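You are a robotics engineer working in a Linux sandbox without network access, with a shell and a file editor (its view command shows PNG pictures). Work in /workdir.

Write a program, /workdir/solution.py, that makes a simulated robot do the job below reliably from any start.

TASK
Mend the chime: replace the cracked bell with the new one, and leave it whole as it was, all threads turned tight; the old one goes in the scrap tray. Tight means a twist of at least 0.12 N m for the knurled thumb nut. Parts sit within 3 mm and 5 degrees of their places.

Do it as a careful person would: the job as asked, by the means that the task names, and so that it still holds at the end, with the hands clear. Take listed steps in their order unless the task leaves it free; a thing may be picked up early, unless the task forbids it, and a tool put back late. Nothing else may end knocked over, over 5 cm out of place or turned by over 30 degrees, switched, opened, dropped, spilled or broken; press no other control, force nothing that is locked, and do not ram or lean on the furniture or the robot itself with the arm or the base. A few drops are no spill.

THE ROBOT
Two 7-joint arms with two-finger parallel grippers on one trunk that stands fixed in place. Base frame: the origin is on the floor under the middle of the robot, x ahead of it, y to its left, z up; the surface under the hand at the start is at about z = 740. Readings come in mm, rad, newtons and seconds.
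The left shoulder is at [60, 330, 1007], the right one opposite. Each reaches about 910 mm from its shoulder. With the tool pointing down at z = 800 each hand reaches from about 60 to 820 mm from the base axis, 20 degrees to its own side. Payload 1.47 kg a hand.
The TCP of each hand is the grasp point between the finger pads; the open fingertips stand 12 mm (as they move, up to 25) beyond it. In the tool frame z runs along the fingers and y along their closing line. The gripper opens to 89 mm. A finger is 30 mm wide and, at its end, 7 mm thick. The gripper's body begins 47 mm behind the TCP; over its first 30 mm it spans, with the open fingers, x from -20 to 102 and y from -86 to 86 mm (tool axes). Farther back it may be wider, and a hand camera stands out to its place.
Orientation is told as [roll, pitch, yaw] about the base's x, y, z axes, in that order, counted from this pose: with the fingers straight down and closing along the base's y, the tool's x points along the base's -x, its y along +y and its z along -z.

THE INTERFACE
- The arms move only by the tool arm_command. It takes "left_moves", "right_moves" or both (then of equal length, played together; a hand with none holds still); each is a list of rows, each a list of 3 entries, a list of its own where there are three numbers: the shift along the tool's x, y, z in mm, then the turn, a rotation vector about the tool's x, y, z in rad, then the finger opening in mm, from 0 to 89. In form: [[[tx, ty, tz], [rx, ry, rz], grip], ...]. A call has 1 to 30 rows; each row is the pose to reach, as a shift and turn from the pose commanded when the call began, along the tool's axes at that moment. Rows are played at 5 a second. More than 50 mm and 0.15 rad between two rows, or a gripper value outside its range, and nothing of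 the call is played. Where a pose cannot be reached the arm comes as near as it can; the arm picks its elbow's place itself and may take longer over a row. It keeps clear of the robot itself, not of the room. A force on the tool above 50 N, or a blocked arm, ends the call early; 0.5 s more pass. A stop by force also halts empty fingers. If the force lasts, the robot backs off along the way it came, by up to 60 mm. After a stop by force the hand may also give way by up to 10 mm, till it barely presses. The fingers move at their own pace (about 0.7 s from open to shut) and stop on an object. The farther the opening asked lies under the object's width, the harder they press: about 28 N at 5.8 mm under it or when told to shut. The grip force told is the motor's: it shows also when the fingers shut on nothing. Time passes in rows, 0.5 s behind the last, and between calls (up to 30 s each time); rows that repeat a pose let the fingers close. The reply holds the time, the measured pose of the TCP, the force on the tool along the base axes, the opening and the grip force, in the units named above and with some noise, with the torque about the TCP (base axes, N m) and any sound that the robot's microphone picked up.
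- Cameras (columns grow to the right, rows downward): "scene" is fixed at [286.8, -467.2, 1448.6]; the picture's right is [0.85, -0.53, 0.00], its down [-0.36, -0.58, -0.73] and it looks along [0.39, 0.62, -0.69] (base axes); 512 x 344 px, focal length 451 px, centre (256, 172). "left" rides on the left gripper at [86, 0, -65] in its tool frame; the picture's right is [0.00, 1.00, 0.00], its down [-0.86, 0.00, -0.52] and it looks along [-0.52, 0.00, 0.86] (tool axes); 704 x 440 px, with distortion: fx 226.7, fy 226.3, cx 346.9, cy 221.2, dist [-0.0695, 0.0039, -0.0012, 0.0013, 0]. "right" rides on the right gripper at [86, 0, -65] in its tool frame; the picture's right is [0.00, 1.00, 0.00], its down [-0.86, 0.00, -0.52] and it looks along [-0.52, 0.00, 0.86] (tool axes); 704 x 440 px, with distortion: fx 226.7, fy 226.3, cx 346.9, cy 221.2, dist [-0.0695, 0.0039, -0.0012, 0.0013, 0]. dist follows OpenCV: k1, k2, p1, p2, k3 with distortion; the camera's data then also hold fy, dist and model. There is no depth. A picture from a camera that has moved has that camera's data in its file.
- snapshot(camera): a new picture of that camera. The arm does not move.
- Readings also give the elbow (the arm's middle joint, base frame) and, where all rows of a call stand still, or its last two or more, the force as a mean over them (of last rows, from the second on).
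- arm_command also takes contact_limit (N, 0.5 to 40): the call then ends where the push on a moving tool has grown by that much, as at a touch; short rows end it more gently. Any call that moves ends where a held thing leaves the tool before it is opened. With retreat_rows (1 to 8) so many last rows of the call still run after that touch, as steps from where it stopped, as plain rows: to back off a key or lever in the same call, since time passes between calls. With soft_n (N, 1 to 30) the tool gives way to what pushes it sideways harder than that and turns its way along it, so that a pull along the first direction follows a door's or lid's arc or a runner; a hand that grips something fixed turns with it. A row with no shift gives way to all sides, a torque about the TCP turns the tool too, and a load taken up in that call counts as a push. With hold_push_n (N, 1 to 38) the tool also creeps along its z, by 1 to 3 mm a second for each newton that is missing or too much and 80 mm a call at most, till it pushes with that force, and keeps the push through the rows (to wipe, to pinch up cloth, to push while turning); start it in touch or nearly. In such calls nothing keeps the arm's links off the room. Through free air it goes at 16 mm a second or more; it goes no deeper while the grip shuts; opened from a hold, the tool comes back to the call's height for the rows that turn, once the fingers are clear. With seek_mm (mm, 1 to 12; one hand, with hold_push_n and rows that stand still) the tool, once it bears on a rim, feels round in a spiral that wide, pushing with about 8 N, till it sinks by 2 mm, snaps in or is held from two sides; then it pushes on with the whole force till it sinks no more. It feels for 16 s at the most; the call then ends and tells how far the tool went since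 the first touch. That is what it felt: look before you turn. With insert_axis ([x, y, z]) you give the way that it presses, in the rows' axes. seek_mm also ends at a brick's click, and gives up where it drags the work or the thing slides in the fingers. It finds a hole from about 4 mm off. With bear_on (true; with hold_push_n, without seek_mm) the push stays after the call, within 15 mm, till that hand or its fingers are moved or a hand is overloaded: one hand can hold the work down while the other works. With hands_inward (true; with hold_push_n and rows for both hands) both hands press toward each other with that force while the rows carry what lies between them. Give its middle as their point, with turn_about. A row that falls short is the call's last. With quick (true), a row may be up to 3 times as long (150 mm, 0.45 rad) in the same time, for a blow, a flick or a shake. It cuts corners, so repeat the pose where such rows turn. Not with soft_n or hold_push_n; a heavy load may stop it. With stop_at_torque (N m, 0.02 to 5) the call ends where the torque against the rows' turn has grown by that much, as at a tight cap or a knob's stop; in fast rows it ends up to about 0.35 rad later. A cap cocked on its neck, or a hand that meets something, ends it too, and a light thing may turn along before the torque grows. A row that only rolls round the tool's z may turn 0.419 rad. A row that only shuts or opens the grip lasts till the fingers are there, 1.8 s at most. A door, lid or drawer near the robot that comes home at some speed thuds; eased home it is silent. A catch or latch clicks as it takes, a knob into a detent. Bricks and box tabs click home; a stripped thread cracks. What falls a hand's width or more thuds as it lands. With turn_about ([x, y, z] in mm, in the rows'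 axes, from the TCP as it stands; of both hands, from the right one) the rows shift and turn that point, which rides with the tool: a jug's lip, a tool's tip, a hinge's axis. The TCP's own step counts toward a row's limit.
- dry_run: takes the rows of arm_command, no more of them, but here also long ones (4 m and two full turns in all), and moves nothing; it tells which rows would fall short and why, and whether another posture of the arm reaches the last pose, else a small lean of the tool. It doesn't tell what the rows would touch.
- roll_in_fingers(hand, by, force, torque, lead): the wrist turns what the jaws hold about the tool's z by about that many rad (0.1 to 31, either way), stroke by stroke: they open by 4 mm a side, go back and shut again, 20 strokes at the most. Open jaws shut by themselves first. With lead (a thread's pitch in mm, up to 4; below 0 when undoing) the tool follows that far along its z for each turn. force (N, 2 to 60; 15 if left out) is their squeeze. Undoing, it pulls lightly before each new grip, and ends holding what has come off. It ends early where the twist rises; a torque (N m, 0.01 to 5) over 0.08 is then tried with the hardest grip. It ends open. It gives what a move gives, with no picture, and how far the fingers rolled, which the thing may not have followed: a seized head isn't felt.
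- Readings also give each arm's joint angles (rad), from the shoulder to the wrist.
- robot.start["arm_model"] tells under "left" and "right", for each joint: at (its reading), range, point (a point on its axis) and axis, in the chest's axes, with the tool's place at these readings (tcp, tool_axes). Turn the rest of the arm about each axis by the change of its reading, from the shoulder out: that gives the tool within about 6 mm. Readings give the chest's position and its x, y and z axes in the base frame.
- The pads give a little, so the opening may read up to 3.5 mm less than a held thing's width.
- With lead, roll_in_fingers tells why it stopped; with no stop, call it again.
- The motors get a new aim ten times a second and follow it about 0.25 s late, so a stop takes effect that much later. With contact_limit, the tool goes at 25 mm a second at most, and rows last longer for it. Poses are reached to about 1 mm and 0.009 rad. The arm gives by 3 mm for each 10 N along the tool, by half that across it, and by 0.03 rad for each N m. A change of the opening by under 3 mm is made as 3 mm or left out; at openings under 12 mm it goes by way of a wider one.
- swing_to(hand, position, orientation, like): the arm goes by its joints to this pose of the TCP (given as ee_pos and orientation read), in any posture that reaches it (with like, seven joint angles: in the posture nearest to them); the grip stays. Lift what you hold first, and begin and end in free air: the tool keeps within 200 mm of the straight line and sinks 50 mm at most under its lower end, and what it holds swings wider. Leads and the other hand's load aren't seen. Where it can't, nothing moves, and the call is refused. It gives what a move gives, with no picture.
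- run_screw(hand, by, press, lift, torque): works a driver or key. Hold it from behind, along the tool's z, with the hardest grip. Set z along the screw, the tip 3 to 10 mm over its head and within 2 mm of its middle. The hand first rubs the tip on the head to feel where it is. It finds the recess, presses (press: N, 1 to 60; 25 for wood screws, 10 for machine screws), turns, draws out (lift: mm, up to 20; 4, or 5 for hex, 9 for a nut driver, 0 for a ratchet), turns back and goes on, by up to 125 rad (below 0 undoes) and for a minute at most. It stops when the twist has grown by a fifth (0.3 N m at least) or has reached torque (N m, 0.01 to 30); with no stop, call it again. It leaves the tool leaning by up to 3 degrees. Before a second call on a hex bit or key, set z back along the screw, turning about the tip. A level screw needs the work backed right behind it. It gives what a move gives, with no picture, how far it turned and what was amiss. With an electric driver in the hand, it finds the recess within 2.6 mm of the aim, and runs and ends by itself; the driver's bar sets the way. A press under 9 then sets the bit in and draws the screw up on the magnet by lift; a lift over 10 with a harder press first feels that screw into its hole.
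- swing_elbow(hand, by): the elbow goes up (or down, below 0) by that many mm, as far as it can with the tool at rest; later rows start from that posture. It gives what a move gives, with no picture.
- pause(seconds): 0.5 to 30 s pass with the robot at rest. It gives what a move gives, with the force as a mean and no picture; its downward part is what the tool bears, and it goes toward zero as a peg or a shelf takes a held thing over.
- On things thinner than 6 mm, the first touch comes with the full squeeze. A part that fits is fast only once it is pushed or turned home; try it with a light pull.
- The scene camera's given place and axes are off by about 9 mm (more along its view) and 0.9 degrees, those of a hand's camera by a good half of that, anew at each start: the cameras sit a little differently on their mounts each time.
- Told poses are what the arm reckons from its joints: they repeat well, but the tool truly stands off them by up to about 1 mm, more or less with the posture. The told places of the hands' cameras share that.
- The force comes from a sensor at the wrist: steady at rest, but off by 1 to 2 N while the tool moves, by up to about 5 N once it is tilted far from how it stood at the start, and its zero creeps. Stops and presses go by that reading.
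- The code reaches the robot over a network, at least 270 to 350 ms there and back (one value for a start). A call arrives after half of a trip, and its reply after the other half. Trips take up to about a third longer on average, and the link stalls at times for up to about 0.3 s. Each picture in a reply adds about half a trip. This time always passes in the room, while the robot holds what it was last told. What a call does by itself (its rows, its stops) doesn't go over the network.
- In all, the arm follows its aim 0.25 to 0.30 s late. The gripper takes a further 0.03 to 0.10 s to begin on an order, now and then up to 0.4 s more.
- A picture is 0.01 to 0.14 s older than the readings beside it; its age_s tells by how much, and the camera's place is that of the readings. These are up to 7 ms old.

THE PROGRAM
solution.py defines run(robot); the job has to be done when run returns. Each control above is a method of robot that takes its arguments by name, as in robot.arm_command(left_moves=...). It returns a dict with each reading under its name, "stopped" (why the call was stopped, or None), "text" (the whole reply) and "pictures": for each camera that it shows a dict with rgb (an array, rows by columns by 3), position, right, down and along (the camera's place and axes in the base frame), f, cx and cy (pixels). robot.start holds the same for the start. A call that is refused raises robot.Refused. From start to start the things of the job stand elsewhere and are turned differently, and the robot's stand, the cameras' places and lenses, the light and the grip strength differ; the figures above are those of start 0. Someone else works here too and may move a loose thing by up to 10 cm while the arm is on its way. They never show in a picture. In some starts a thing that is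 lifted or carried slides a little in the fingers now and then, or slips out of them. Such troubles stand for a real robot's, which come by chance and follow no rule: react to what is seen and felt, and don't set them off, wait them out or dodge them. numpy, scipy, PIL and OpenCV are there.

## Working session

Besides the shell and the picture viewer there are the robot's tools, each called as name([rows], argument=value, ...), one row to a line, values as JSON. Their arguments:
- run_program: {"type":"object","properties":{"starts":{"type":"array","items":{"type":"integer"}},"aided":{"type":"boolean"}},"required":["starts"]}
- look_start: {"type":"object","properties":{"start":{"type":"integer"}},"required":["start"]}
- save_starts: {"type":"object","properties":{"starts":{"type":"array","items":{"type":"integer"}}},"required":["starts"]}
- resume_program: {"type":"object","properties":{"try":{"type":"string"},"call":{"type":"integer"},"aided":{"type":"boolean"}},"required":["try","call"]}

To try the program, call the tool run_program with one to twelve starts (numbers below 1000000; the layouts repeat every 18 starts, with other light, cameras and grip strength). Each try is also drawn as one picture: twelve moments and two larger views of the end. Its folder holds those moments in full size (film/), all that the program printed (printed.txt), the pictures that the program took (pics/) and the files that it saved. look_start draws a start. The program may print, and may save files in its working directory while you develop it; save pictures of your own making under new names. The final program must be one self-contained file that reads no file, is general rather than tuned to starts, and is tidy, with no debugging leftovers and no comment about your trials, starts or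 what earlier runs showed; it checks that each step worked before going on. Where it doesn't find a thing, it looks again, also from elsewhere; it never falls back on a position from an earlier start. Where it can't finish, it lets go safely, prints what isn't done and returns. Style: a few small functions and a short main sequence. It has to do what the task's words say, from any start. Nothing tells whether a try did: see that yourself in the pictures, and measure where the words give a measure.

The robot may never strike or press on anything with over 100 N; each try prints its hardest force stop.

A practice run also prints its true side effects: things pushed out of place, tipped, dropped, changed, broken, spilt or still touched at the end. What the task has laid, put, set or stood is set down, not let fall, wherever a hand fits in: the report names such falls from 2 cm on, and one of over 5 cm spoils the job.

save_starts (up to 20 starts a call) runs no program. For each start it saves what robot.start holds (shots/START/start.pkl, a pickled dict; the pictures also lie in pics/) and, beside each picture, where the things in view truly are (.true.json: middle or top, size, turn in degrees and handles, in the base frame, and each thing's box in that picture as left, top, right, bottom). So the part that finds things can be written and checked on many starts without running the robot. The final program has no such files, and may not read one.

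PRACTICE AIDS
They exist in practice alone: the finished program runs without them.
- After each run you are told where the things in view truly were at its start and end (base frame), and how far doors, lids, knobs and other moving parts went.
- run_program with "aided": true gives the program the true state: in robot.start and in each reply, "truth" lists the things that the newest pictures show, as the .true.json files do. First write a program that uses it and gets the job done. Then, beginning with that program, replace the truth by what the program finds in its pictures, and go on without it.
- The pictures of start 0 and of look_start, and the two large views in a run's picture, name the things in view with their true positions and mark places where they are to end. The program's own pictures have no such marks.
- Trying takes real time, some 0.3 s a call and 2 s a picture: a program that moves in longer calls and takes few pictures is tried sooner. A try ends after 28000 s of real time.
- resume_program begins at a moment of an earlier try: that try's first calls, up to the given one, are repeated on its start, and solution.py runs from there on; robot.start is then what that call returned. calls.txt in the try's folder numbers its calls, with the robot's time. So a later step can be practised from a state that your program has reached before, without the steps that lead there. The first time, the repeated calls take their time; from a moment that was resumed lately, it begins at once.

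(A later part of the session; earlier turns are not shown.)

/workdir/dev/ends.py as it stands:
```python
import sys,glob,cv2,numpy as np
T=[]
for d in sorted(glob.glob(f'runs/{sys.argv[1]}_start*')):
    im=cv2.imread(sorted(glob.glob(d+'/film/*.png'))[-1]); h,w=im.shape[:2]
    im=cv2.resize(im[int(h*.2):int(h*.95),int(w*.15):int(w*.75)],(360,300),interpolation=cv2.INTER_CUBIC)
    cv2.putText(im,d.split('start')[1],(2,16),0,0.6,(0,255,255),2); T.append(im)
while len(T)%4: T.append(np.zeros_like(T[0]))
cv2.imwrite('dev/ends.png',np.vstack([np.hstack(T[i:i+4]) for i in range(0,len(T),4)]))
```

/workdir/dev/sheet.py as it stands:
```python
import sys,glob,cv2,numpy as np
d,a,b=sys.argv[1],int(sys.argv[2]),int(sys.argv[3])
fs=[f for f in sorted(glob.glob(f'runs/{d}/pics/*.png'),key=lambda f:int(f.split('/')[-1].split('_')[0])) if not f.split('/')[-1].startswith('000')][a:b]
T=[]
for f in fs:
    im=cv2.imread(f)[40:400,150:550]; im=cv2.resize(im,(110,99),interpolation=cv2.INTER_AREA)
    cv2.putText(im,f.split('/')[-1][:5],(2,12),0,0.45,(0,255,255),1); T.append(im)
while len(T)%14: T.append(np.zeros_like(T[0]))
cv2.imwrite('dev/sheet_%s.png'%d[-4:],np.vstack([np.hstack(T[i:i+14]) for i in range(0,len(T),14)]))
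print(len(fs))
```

run_program(starts=[5000,5001,5002,5003,5004,5005,5006,5007,5008,5009,5010,5011])

```text
start 5000: the program ran to its end; ended at 1013 s after 397 calls; force stops 0; side effects: none; picture: runs/060_start5000/film.png
truly, at the start (base frame, mm): largest bell middle [620.0, 40.0, 773.0], turned -90.0 degrees; second largest bell middle [620.0, 40.0, 797.0], turned -90.0 degrees; middle bell middle [620.0, 40.0, 821.0], turned -90.0 degrees; new bell middle [553.0, -87.0, 751.0], turned -14.0 degrees; smallest bell middle [620.0, 40.0, 869.0], turned -90.0 degrees; red fibre collet middle [620.0, 40.0, 883.0], turned -90.0 degrees; knurled thumb nut middle [620.0, 40.0, 893.0], turned -90.0 degrees; cracked bell middle [620.0, 40.0, 845.0], turned -90.0 degrees; scrap top [680.0, 260.0, 744.0], turned -90.0 degrees; bell stand middle [620.0, 40.0, 820.0], turned -90.0 degrees; scrap tray middle [680.0, 260.0, 752.0], turned -90.0 degrees
truly, at the end (base frame, mm): largest bell middle [620.0, 40.0, 773.0], turned -90.0 degrees; second largest bell middle [620.0, 40.0, 797.0], turned -90.0 degrees; middle bell middle [620.0, 40.0, 821.0], turned -90.0 degrees; new bell middle [620.0, 40.0, 845.0], turned 57.0 degrees; smallest bell middle [620.0, 40.0, 869.0], turned -91.0 degrees; red fibre collet middle [620.0, 40.0, 882.0], turned -91.0 degrees; knurled thumb nut middle [620.0, 40.0, 893.0], turned -25.0 degrees; cracked bell middle [683.0, 263.0, 755.0], turned -69.0 degrees; scrap top [680.0, 260.0, 744.0], turned -90.0 degrees; scrap tray middle [680.0, 260.0, 752.0], turned -90.0 degrees; bell stand middle [620.0, 40.0, 820.0], turned -90.0 degrees

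start 5001: the program ran to its end; ended at 922 s after 353 calls; force stops 0; side effects: none; picture: runs/060_start5001/film.png
truly, at the start (base frame, mm): largest bell middle [620.0, 40.0, 773.0], turned -90.0 degrees; second largest bell middle [620.0, 40.0, 797.0], turned -90.0 degrees; middle bell middle [620.0, 40.0, 821.0], turned -90.0 degrees; new bell middle [462.0, -96.0, 751.0], turned -26.0 degrees; smallest bell middle [620.0, 40.0, 869.0], turned -90.0 degrees; red fibre collet middle [620.0, 40.0, 883.0], turned -90.0 degrees; knurled thumb nut middle [620.0, 40.0, 893.0], turned -90.0 degrees; cracked bell middle [620.0, 40.0, 845.0], turned -90.0 degrees; scrap top [680.0, 260.0, 744.0], turned -90.0 degrees; bell stand middle [620.0, 40.0, 820.0], turned -90.0 degrees; fly arbor middle [493.0, -348.0, 777.0], turned -90.0 degrees; scrap tray middle [680.0, 260.0, 752.0], turned -90.0 degrees
truly, at the end (base frame, mm): largest bell middle [620.0, 40.0, 773.0], turned -90.0 degrees; second largest bell middle [620.0, 40.0, 797.0], turned -90.0 degrees; middle bell middle [620.0, 40.0, 821.0], turned -90.0 degrees; new bell middle [620.0, 40.0, 845.0], turned -7.0 degrees; smallest bell middle [620.0, 40.0, 869.0], turned -90.0 degrees; red fibre collet middle [620.0, 40.0, 882.0], turned -89.0 degrees; knurled thumb nut middle [620.0, 40.0, 893.0], turned -23.0 degrees; cracked bell middle [682.0, 263.0, 755.0], turned -69.0 degrees; scrap top [680.0, 260.0, 744.0], turned -90.0 degrees; scrap tray middle [680.0, 260.0, 752.0], turned -90.0 degrees; bell stand middle [620.0, 40.0, 820.0], turned -90.0 degrees; fly arbor middle [493.0, -348.0, 777.0], turned -90.0 degrees

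start 5002: the program ran to its end; ended at 1096 s after 456 calls; force stops 0; side effects: none; picture: runs/060_start5002/film.png
truly, at the start (base frame, mm): largest bell middle [720.0, 90.0, 773.0], turned -90.0 degrees; second largest bell middle [720.0, 90.0, 797.0], turned -90.0 degrees; middle bell middle [720.0, 90.0, 821.0], turned -90.0 degrees; new bell middle [621.0, -126.0, 751.0], turned 3.0 degrees; smallest bell middle [720.0, 90.0, 869.0], turned -90.0 degrees; red fibre collet middle [720.0, 90.0, 883.0], turned -90.0 degrees; knurled thumb nut middle [720.0, 90.0, 893.0], turned -90.0 degrees; cracked bell middle [720.0, 90.0, 845.0], turned -90.0 degrees; scrap top [780.0, 310.0, 744.0], turned -90.0 degrees; fly arbor middle [593.0, -298.0, 777.0], turned -90.0 degrees; warning wheel middle [593.0, -368.0, 777.0], turned -90.0 degrees
truly, at the end (base frame, mm): largest bell middle [720.0, 90.0, 773.0], turned -90.0 degrees; second largest bell middle [720.0, 90.0, 797.0], turned -90.0 degrees; middle bell middle [720.0, 90.0, 821.0], turned -90.0 degrees; new bell middle [720.0, 89.0, 845.0], turned 122.0 degrees; smallest bell middle [720.0, 90.0, 869.0], turned -91.0 degrees; red fibre collet middle [720.0, 90.0, 882.0], turned -123.0 degrees; knurled thumb nut middle [720.0, 90.0, 893.0], turned -26.0 degrees; cracked bell middle [784.0, 311.0, 755.0], turned -71.0 degrees; scrap top [780.0, 310.0, 744.0], turned -90.0 degrees; scrap tray middle [780.0, 310.0, 752.0], turned -90.0 degrees; bell stand middle [720.0, 90.0, 820.0], turned -90.0 degrees; fly arbor middle [593.0, -298.0, 777.0], turned -90.0 degrees; warning wheel middle [593.0, -368.0, 777.0], turned -90.0 degrees

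start 5003: the program ran to its end; ended at 981 s after 388 calls; force stops 0; side effects: none; picture: runs/060_start5003/film.png
truly, at the start (base frame, mm): largest bell middle [620.0, 40.0, 773.0], turned -90.0 degrees; second largest bell middle [620.0, 40.0, 797.0], turned -90.0 degrees; middle bell middle [620.0, 40.0, 821.0], turned -90.0 degrees; new bell middle [589.0, -210.0, 751.0], turned 152.0 degrees; smallest bell middle [620.0, 40.0, 869.0], turned -90.0 degrees; red fibre collet middle [620.0, 40.0, 883.0], turned -90.0 degrees; knurled thumb nut middle [620.0, 40.0, 893.0], turned -90.0 degrees; cracked bell middle [620.0, 40.0, 845.0], turned -90.0 degrees; scrap top [680.0, 260.0, 744.0], turned -90.0 degrees; fly arbor middle [493.0, -348.0, 777.0], turned -90.0 degrees; pin wheel middle [555.0, -383.0, 777.0], turned -90.0 degrees; warning wheel middle [493.0, -418.0, 777.0], turned -90.0 degrees; bell stand middle [620.0, 40.0, 820.0], turned -90.0 degrees; strike train block middle [525.0, -405.0, 748.0], turned -90.0 degrees; great wheel middle [555.0, -453.0, 777.0], turned -90.0 degrees
truly, at the end (base frame, mm): largest bell middle [620.0, 40.0, 773.0], turned -90.0 degrees; second largest bell middle [620.0, 40.0, 797.0], turned -90.0 degrees; middle bell middle [620.0, 40.0, 821.0], turned -90.0 degrees; new bell middle [620.0, 40.0, 845.0], turned -175.0 degrees; smallest bell middle [620.0, 40.0, 869.0], turned -89.0 degrees; red fibre collet middle [620.0, 40.0, 882.0], turned -89.0 degrees; knurled thumb nut middle [620.0, 40.0, 893.0], turned 30.0 degrees; cracked bell middle [682.0, 261.0, 755.0], turned -69.0 degrees; scrap top [680.0, 260.0, 744.0], turned -90.0 degrees; fly arbor middle [493.0, -348.0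, 777.0], turned -90.0 degrees; scrap tray middle [680.0, 260.0, 752.0], turned -90.0 degrees; pin wheel middle [555.0, -383.0, 777.0], turned -90.0 degrees; warning wheel middle [493.0, -418.0, 777.0], turned -90.0 degrees; bell stand middle [620.0, 40.0, 820.0], turned -90.0 degrees; strike train block middle [525.0, -405.0, 748.0], turned -90.0 degrees; great wheel middle [555.0, -453.0, 777.0], turned -90.0 degrees

start 5004: the program ran to its end; ended at 1049 s after 431 calls; force stops 0; side effects: none; picture: runs/060_start5004/film.png
truly, at the start (base frame, mm): largest bell middle [620.0, 40.0, 773.0], turned -90.0 degrees; second largest bell middle [620.0, 40.0, 797.0], turned -90.0 degrees; middle bell middle [620.0, 40.0, 821.0], turned -90.0 degrees; new bell middle [571.0, -157.0, 751.0], turned -23.0 degrees; smallest bell middle [620.0, 40.0, 869.0], turned -90.0 degrees; knurled thumb nut middle [620.0, 40.0, 893.0], turned -90.0 degrees; cracked bell middle [620.0, 40.0, 845.0], turned -90.0 degrees; scrap top [680.0, 260.0, 744.0], turned -90.0 degrees; bell stand middle [620.0, 40.0, 820.0], turned -90.0 degrees; scrap tray middle [680.0, 260.0, 752.0], turned -90.0 degrees
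truly, at the end (base frame, mm): largest bell middle [620.0, 40.0, 773.0], turned -90.0 degrees; second largest bell middle [620.0, 40.0, 797.0], turned -90.0 degrees; middle bell middle [620.0, 40.0, 821.0], turned -90.0 degrees; new bell middle [620.0, 40.0, 845.0], turned -3.0 degrees; smallest bell middle [620.0, 40.0, 869.0], turned -172.0 degrees; red fibre collet middle [620.0, 40.0, 882.0], turned -72.0 degrees; knurled thumb nut middle [620.0, 40.0, 893.0], turned 29.0 degrees; cracked bell middle [683.0, 260.0, 755.0], turned -69.0 degrees; scrap top [680.0, 260.0, 744.0], turned -90.0 degrees; scrap tray middle [680.0, 260.0, 752.0], turned -90.0 degrees; bell stand middle [620.0, 40.0, 820.0], turned -90.0 degrees; fly arbor middle [493.0, -348.0, 777.0], turned -90.0 degrees

start 5005: the program ran to its end; ended at 1072 s after 437 calls; force stops 0; side effects: none; picture: runs/060_start5005/film.png
truly, at the start (base frame, mm): largest bell middle [670.0, -10.0, 773.0], turned -90.0 degrees; second largest bell middle [670.0, -10.0, 797.0], turned -90.0 degrees; middle bell middle [670.0, -10.0, 821.0], turned -90.0 degrees; new bell middle [637.0, -152.0, 751.0], turned 98.0 degrees; smallest bell middle [670.0, -10.0, 869.0], turned -90.0 degrees; red fibre collet middle [670.0, -10.0, 883.0], turned -90.0 degrees; knurled thumb nut middle [670.0, -10.0, 893.0], turned -90.0 degrees; cracked bell middle [670.0, -10.0, 845.0], turned -90.0 degrees; scrap top [730.0, 210.0, 744.0], turned -90.0 degrees; fly arbor middle [543.0, -398.0, 777.0], turned -90.0 degrees; bell stand middle [670.0, -10.0, 820.0], turned -90.0 degrees; pin wheel middle [605.0, -433.0, 777.0], turned -90.0 degrees; warning wheel middle [543.0, -468.0, 777.0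], turned -90.0 degrees
truly, at the end (base frame, mm): largest bell middle [670.0, -10.0, 773.0], turned -90.0 degrees; second largest bell middle [670.0, -10.0, 797.0], turned -90.0 degrees; middle bell middle [670.0, -10.0, 821.0], turned -90.0 degrees; new bell middle [670.0, -11.0, 845.0], turned 105.0 degrees; smallest bell middle [670.0, -11.0, 869.0], turned -90.0 degrees; red fibre collet middle [670.0, -11.0, 882.0], turned -89.0 degrees; knurled thumb nut middle [670.0, -10.0, 893.0], turned -19.0 degrees; cracked bell middle [733.0, 212.0, 755.0], turned -71.0 degrees; scrap top [730.0, 210.0, 744.0], turned -90.0 degrees; scrap tray middle [730.0, 210.0, 752.0], turned -90.0 degrees; fly arbor middle [543.0, -398.0, 777.0], turned -90.0 degrees; bell stand middle [670.0, -10.0, 820.0], turned -90.0 degrees; pin wheel middle [605.0, -433.0, 777.0], turned -90.0 degrees; warning wheel middle [543.0, -468.0, 777.0], turned -90.0 degrees

start 5006: the program ran to its end; ended at 944 s after 356 calls; force stops 0; side effects: none; picture: runs/060_start5006/film.png
truly, at the start (base frame, mm): largest bell middle [620.0, 40.0, 773.0], turned -90.0 degrees; second largest bell middle [620.0, 40.0, 797.0], turned -90.0 degrees; middle bell middle [620.0, 40.0, 821.0], turned -90.0 degrees; new bell middle [494.0, 21.0, 751.0], turned 68.0 degrees; smallest bell middle [620.0, 40.0, 869.0], turned -90.0 degrees; red fibre collet middle [620.0, 40.0, 883.0], turned -90.0 degrees; knurled thumb nut middle [620.0, 40.0, 893.0], turned -90.0 degrees; cracked bell middle [620.0, 40.0, 845.0], turned -90.0 degrees; scrap top [680.0, 260.0, 744.0], turned -90.0 degrees; fly arbor middle [493.0, -348.0, 777.0], turned -90.0 degrees; bell stand middle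 [620.0, 40.0, 820.0], turned -90.0 degrees; scrap tray middle [680.0, 260.0, 752.0], turned -90.0 degrees; pin wheel middle [555.0, -383.0, 777.0], turned -90.0 degrees; warning wheel middle [493.0, -418.0, 777.0], turned -90.0 degrees
truly, at the end (base frame, mm): largest bell middle [620.0, 40.0, 773.0], turned -90.0 degrees; second largest bell middle [620.0, 40.0, 797.0], turned -90.0 degrees; middle bell middle [620.0, 40.0, 821.0], turned -90.0 degrees; new bell middle [620.0, 39.0, 845.0], turned 17.0 degrees; smallest bell middle [620.0, 39.0, 869.0], turned -136.0 degrees; red fibre collet middle [620.0, 39.0, 882.0], turned -90.0 degrees; knurled thumb nut middle [620.0, 40.0, 893.0], turned -31.0 degrees; cracked bell middle [682.0, 262.0, 755.0], turned -65.0 degrees; scrap top [680.0, 260.0, 744.0], turned -90.0 degrees; scrap tray middle [680.0, 260.0, 752.0], turned -90.0 degrees; bell stand middle [620.0, 40.0, 820.0], turned -90.0 degrees; fly arbor middle [493.0, -348.0, 777.0], turned -90.0 degrees; pin wheel middle [555.0, -383.0, 777.0], turned -90.0 degrees; warning wheel middle [493.0, -418.0, 777.0], turned -90.0 degrees

start 5007: the program ran to its end; ended at 970 s after 370 calls; force stops 0; side effects: none; picture: runs/060_start5007/film.png
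truly, at the start (base frame, mm): largest bell middle [670.0, -10.0, 773.0], turned -90.0 degrees; second largest bell middle [670.0, -10.0, 797.0], turned -90.0 degrees; middle bell middle [670.0, -10.0, 821.0], turned -90.0 degrees; new bell middle [584.0, -142.0, 751.0], turned -175.0 degrees; smallest bell middle [670.0, -10.0, 869.0], turned -90.0 degrees; red fibre collet middle [670.0, -10.0, 883.0], turned -90.0 degrees; knurled thumb nut middle [670.0, -10.0, 893.0], turned -90.0 degrees; cracked bell middle [670.0, -10.0, 845.0], turned -90.0 degrees; scrap top [730.0, 210.0, 744.0], turned -90.0 degrees
truly, at the end (base frame, mm): largest bell middle [670.0, -10.0, 773.0], turned -90.0 degrees; second largest bell middle [670.0, -10.0, 797.0], turned -90.0 degrees; middle bell middle [670.0, -10.0, 821.0], turned -90.0 degrees; new bell middle [670.0, -10.0, 845.0], turned 153.0 degrees; smallest bell middle [670.0, -10.0, 869.0], turned -90.0 degrees; red fibre collet middle [670.0, -10.0, 882.0], turned -90.0 degrees; knurled thumb nut middle [670.0, -10.0, 893.0], turned 6.0 degrees; cracked bell middle [732.0, 212.0, 755.0], turned -70.0 degrees; scrap top [730.0, 210.0, 744.0], turned -90.0 degrees; scrap tray middle [730.0, 210.0, 752.0], turned -90.0 degrees; bell stand middle [670.0, -10.0, 820.0], turned -90.0 degrees

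start 5008: the program ran to its end; ended at 909 s after 349 calls; force stops 0; side effects: none; picture: runs/060_start5008/film.png
truly, at the start (base frame, mm): largest bell middle [620.0, 40.0, 773.0], turned -90.0 degrees; second largest bell middle [620.0, 40.0, 797.0], turned -90.0 degrees; middle bell middle [620.0, 40.0, 821.0], turned -90.0 degrees; new bell middle [466.0, -32.0, 751.0], turned 39.0 degrees; smallest bell middle [620.0, 40.0, 869.0], turned -90.0 degrees; knurled thumb nut middle [620.0, 40.0, 893.0], turned -90.0 degrees; cracked bell middle [620.0, 40.0, 845.0], turned -90.0 degrees; scrap top [680.0, 260.0, 744.0], turned -90.0 degrees; bell stand middle [620.0, 40.0, 820.0], turned -90.0 degrees; scrap tray middle [680.0, 260.0, 752.0], turned -90.0 degrees; fly arbor middle [493.0, -348.0, 777.0], turned -90.0 degrees
truly, at the end (base frame, mm): largest bell middle [620.0, 40.0, 773.0], turned -90.0 degrees; second largest bell middle [620.0, 40.0, 797.0], turned -90.0 degrees; middle bell middle [620.0, 40.0, 821.0], turned -90.0 degrees; new bell middle [620.0, 40.0, 845.0], turned 52.0 degrees; smallest bell middle [620.0, 40.0, 869.0], turned -90.0 degrees; red fibre collet middle [620.0, 40.0, 882.0], turned -90.0 degrees; knurled thumb nut middle [620.0, 40.0, 893.0], turned -32.0 degrees; cracked bell middle [683.0, 262.0, 755.0], turned -65.0 degrees; scrap top [680.0, 260.0, 744.0], turned -90.0 degrees; scrap tray middle [680.0, 260.0, 752.0], turned -90.0 degrees; bell stand middle [620.0, 40.0, 820.0], turned -90.0 degrees; fly arbor middle [493.0, -348.0, 777.0], turned -90.0 degrees

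start 5009: the program ran to its end; ended at 980 s after 387 calls; force stops 0; side effects: none; picture: runs/060_start5009/film.png
truly, at the start (base frame, mm): largest bell middle [620.0, 40.0, 773.0], turned -90.0 degrees; second largest bell middle [620.0, 40.0, 797.0], turned -90.0 degrees; middle bell middle [620.0, 40.0, 821.0], turned -90.0 degrees; new bell middle [594.0, -195.0, 751.0], turned 29.0 degrees; smallest bell middle [620.0, 40.0, 869.0], turned -90.0 degrees; red fibre collet middle [620.0, 40.0, 883.0], turned -90.0 degrees; knurled thumb nut middle [620.0, 40.0, 893.0], turned -90.0 degrees; cracked bell middle [620.0, 40.0, 845.0], turned -90.0 degrees; scrap top [680.0, 260.0, 744.0], turned -90.0 degrees; bell stand middle [620.0, 40.0, 820.0], turned -90.0 degrees; scrap tray middle [680.0, 260.0, 752.0], turned -90.0 degrees; fly arbor middle [493.0, -348.0, 777.0], turned -90.0 degrees
truly, at the end (base frame, mm): largest bell middle [620.0, 40.0, 773.0], turned -90.0 degrees; second largest bell middle [620.0, 40.0, 797.0], turned -90.0 degrees; middle bell middle [620.0, 40.0, 821.0], turned -90.0 degrees; new bell middle [620.0, 40.0, 845.0], turned 63.0 degrees; smallest bell middle [620.0, 40.0, 869.0], turned -90.0 degrees; red fibre collet middle [620.0, 40.0, 882.0], turned -90.0 degrees; knurled thumb nut middle [620.0, 40.0, 893.0], turned 28.0 degrees; cracked bell middle [682.0, 261.0, 755.0], turned -69.0 degrees; scrap top [680.0, 260.0, 744.0], turned -90.0 degrees; scrap tray middle [680.0, 260.0, 752.0], turned -90.0 degrees; bell stand middle [620.0, 40.0, 820.0], turned -90.0 degrees; fly arbor middle [493.0, -348.0, 777.0], turned -90.0 degrees

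start 5010: the program ran to its end; ended at 1098 s after 459 calls; force stops 0; side effects: none; picture: runs/060_start5010/film.png
truly, at the start (base frame, mm): largest bell middle [620.0, 40.0, 773.0], turned -90.0 degrees; second largest bell middle [620.0, 40.0, 797.0], turned -90.0 degrees; middle bell middle [620.0, 40.0, 821.0], turned -90.0 degrees; new bell middle [656.0, -148.0, 751.0], turned -47.0 degrees; smallest bell middle [620.0, 40.0, 869.0], turned -90.0 degrees; red fibre collet middle [620.0, 40.0, 883.0], turned -90.0 degrees; knurled thumb nut middle [620.0, 40.0, 893.0], turned -90.0 degrees; cracked bell middle [620.0, 40.0, 845.0], turned -90.0 degrees; scrap top [680.0, 260.0, 744.0], turned -90.0 degrees; fly arbor middle [493.0, -348.0, 777.0], turned -90.0 degrees
truly, at the end (base frame, mm): largest bell middle [620.0, 40.0, 773.0], turned -90.0 degrees; second largest bell middle [620.0, 40.0, 797.0], turned -90.0 degrees; middle bell middle [620.0, 40.0, 821.0], turned -90.0 degrees; new bell middle [620.0, 40.0, 845.0], turned -28.0 degrees; smallest bell middle [620.0, 40.0, 869.0], turned -45.0 degrees; red fibre collet middle [620.0, 40.0, 882.0], turned -54.0 degrees; knurled thumb nut middle [620.0, 40.0, 893.0], turned -14.0 degrees; cracked bell middle [682.0, 262.0, 755.0], turned -69.0 degrees; scrap top [680.0, 260.0, 744.0], turned -90.0 degrees; scrap tray middle [680.0, 260.0, 752.0], turned -90.0 degrees; bell stand middle [620.0, 40.0, 820.0], turned -90.0 degrees; fly arbor middle [493.0, -348.0, 777.0], turned -90.0 degrees

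start 5011: the program ran to its end; ended at 1205 s after 500 calls; force stops 0; side effects: none; picture: runs/060_start5011/film.png
truly, at the start (base frame, mm): largest bell middle [620.0, 40.0, 773.0], turned -90.0 degrees; second largest bell middle [620.0, 40.0, 797.0], turned -90.0 degrees; middle bell middle [620.0, 40.0, 821.0], turned -90.0 degrees; new bell middle [664.0, -154.0, 751.0], turned 123.0 degrees; smallest bell middle [620.0, 40.0, 869.0], turned -90.0 degrees; knurled thumb nut middle [620.0, 40.0, 893.0], turned -90.0 degrees; cracked bell middle [620.0, 40.0, 845.0], turned -90.0 degrees; scrap top [680.0, 260.0, 744.0], turned -90.0 degrees; fly arbor middle [493.0, -348.0, 777.0], turned -90.0 degrees; bell stand middle [620.0, 40.0, 820.0], turned -90.0 degrees; scrap tray middle [680.0, 260.0, 752.0], turned -90.0 degrees; warning wheel middle [493.0, -418.0, 777.0], turned -90.0 degrees
truly, at the end (base frame, mm): largest bell middle [620.0, 40.0, 773.0], turned -90.0 degrees; second largest bell middle [620.0, 40.0, 797.0], turned -90.0 degrees; middle bell middle [620.0, 40.0, 821.0], turned -90.0 degrees; new bell middle [620.0, 40.0, 845.0], turned 52.0 degrees; smallest bell middle [620.0, 40.0, 869.0], turned -112.0 degrees; red fibre collet middle [620.0, 40.0, 882.0], turned 19.0 degrees; knurled thumb nut middle [620.0, 40.0, 893.0], turned 168.0 degrees; cracked bell middle [683.0, 261.0, 755.0], turned -68.0 degrees; scrap top [680.0, 260.0, 744.0], turned -90.0 degrees; scrap tray middle [680.0, 260.0, 752.0], turned -90.0 degrees; bell stand middle [620.0, 40.0, 820.0], turned -90.0 degrees; fly arbor middle [493.0, -348.0, 777.0], turned -90.0 degrees; warning wheel middle [493.0, -418.0, 777.0], turned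 -90.0 degrees
```

```bash
cd /workdir && cat runs/060_start*/printed.txt | wc -c && python dev/ends.py 060 && for s in $(seq 5000 5011); do echo -n "$s: "; python dev/sheet.py 060_start$s 0 200; done | tr '\n' ' '; python - <<'EOF'
import glob,cv2,numpy as np
T=[]
for d in sorted(glob.glob('/workdir/runs/060_*')):
    f=sorted(glob.glob(d+'/pics/*_left.png'),key=lambda f:int(f.split('/')[-1].split('_')[0]))[-1]
    im=cv2.imread(f)[130:300,285:410]; im=cv2.resize(im,(250,340),interpolation=cv2.INTER_CUBIC); cv2.putText(im,d[-4:],(2,16),0,0.6,(0,255,255),2); T.append(im)
cv2.imwrite('/workdir/dev/z.png',np.vstack([np.hstack(T[:6]),np.hstack(T[6:])]))
EOF
```

```text
0
5000: 85 5001: 71 5002: 94 5003: 81 5004: 90 5005: 90 5006: 76 5007: 77 5008: 71 5009: 81 5010: 97 5011: 104 
```

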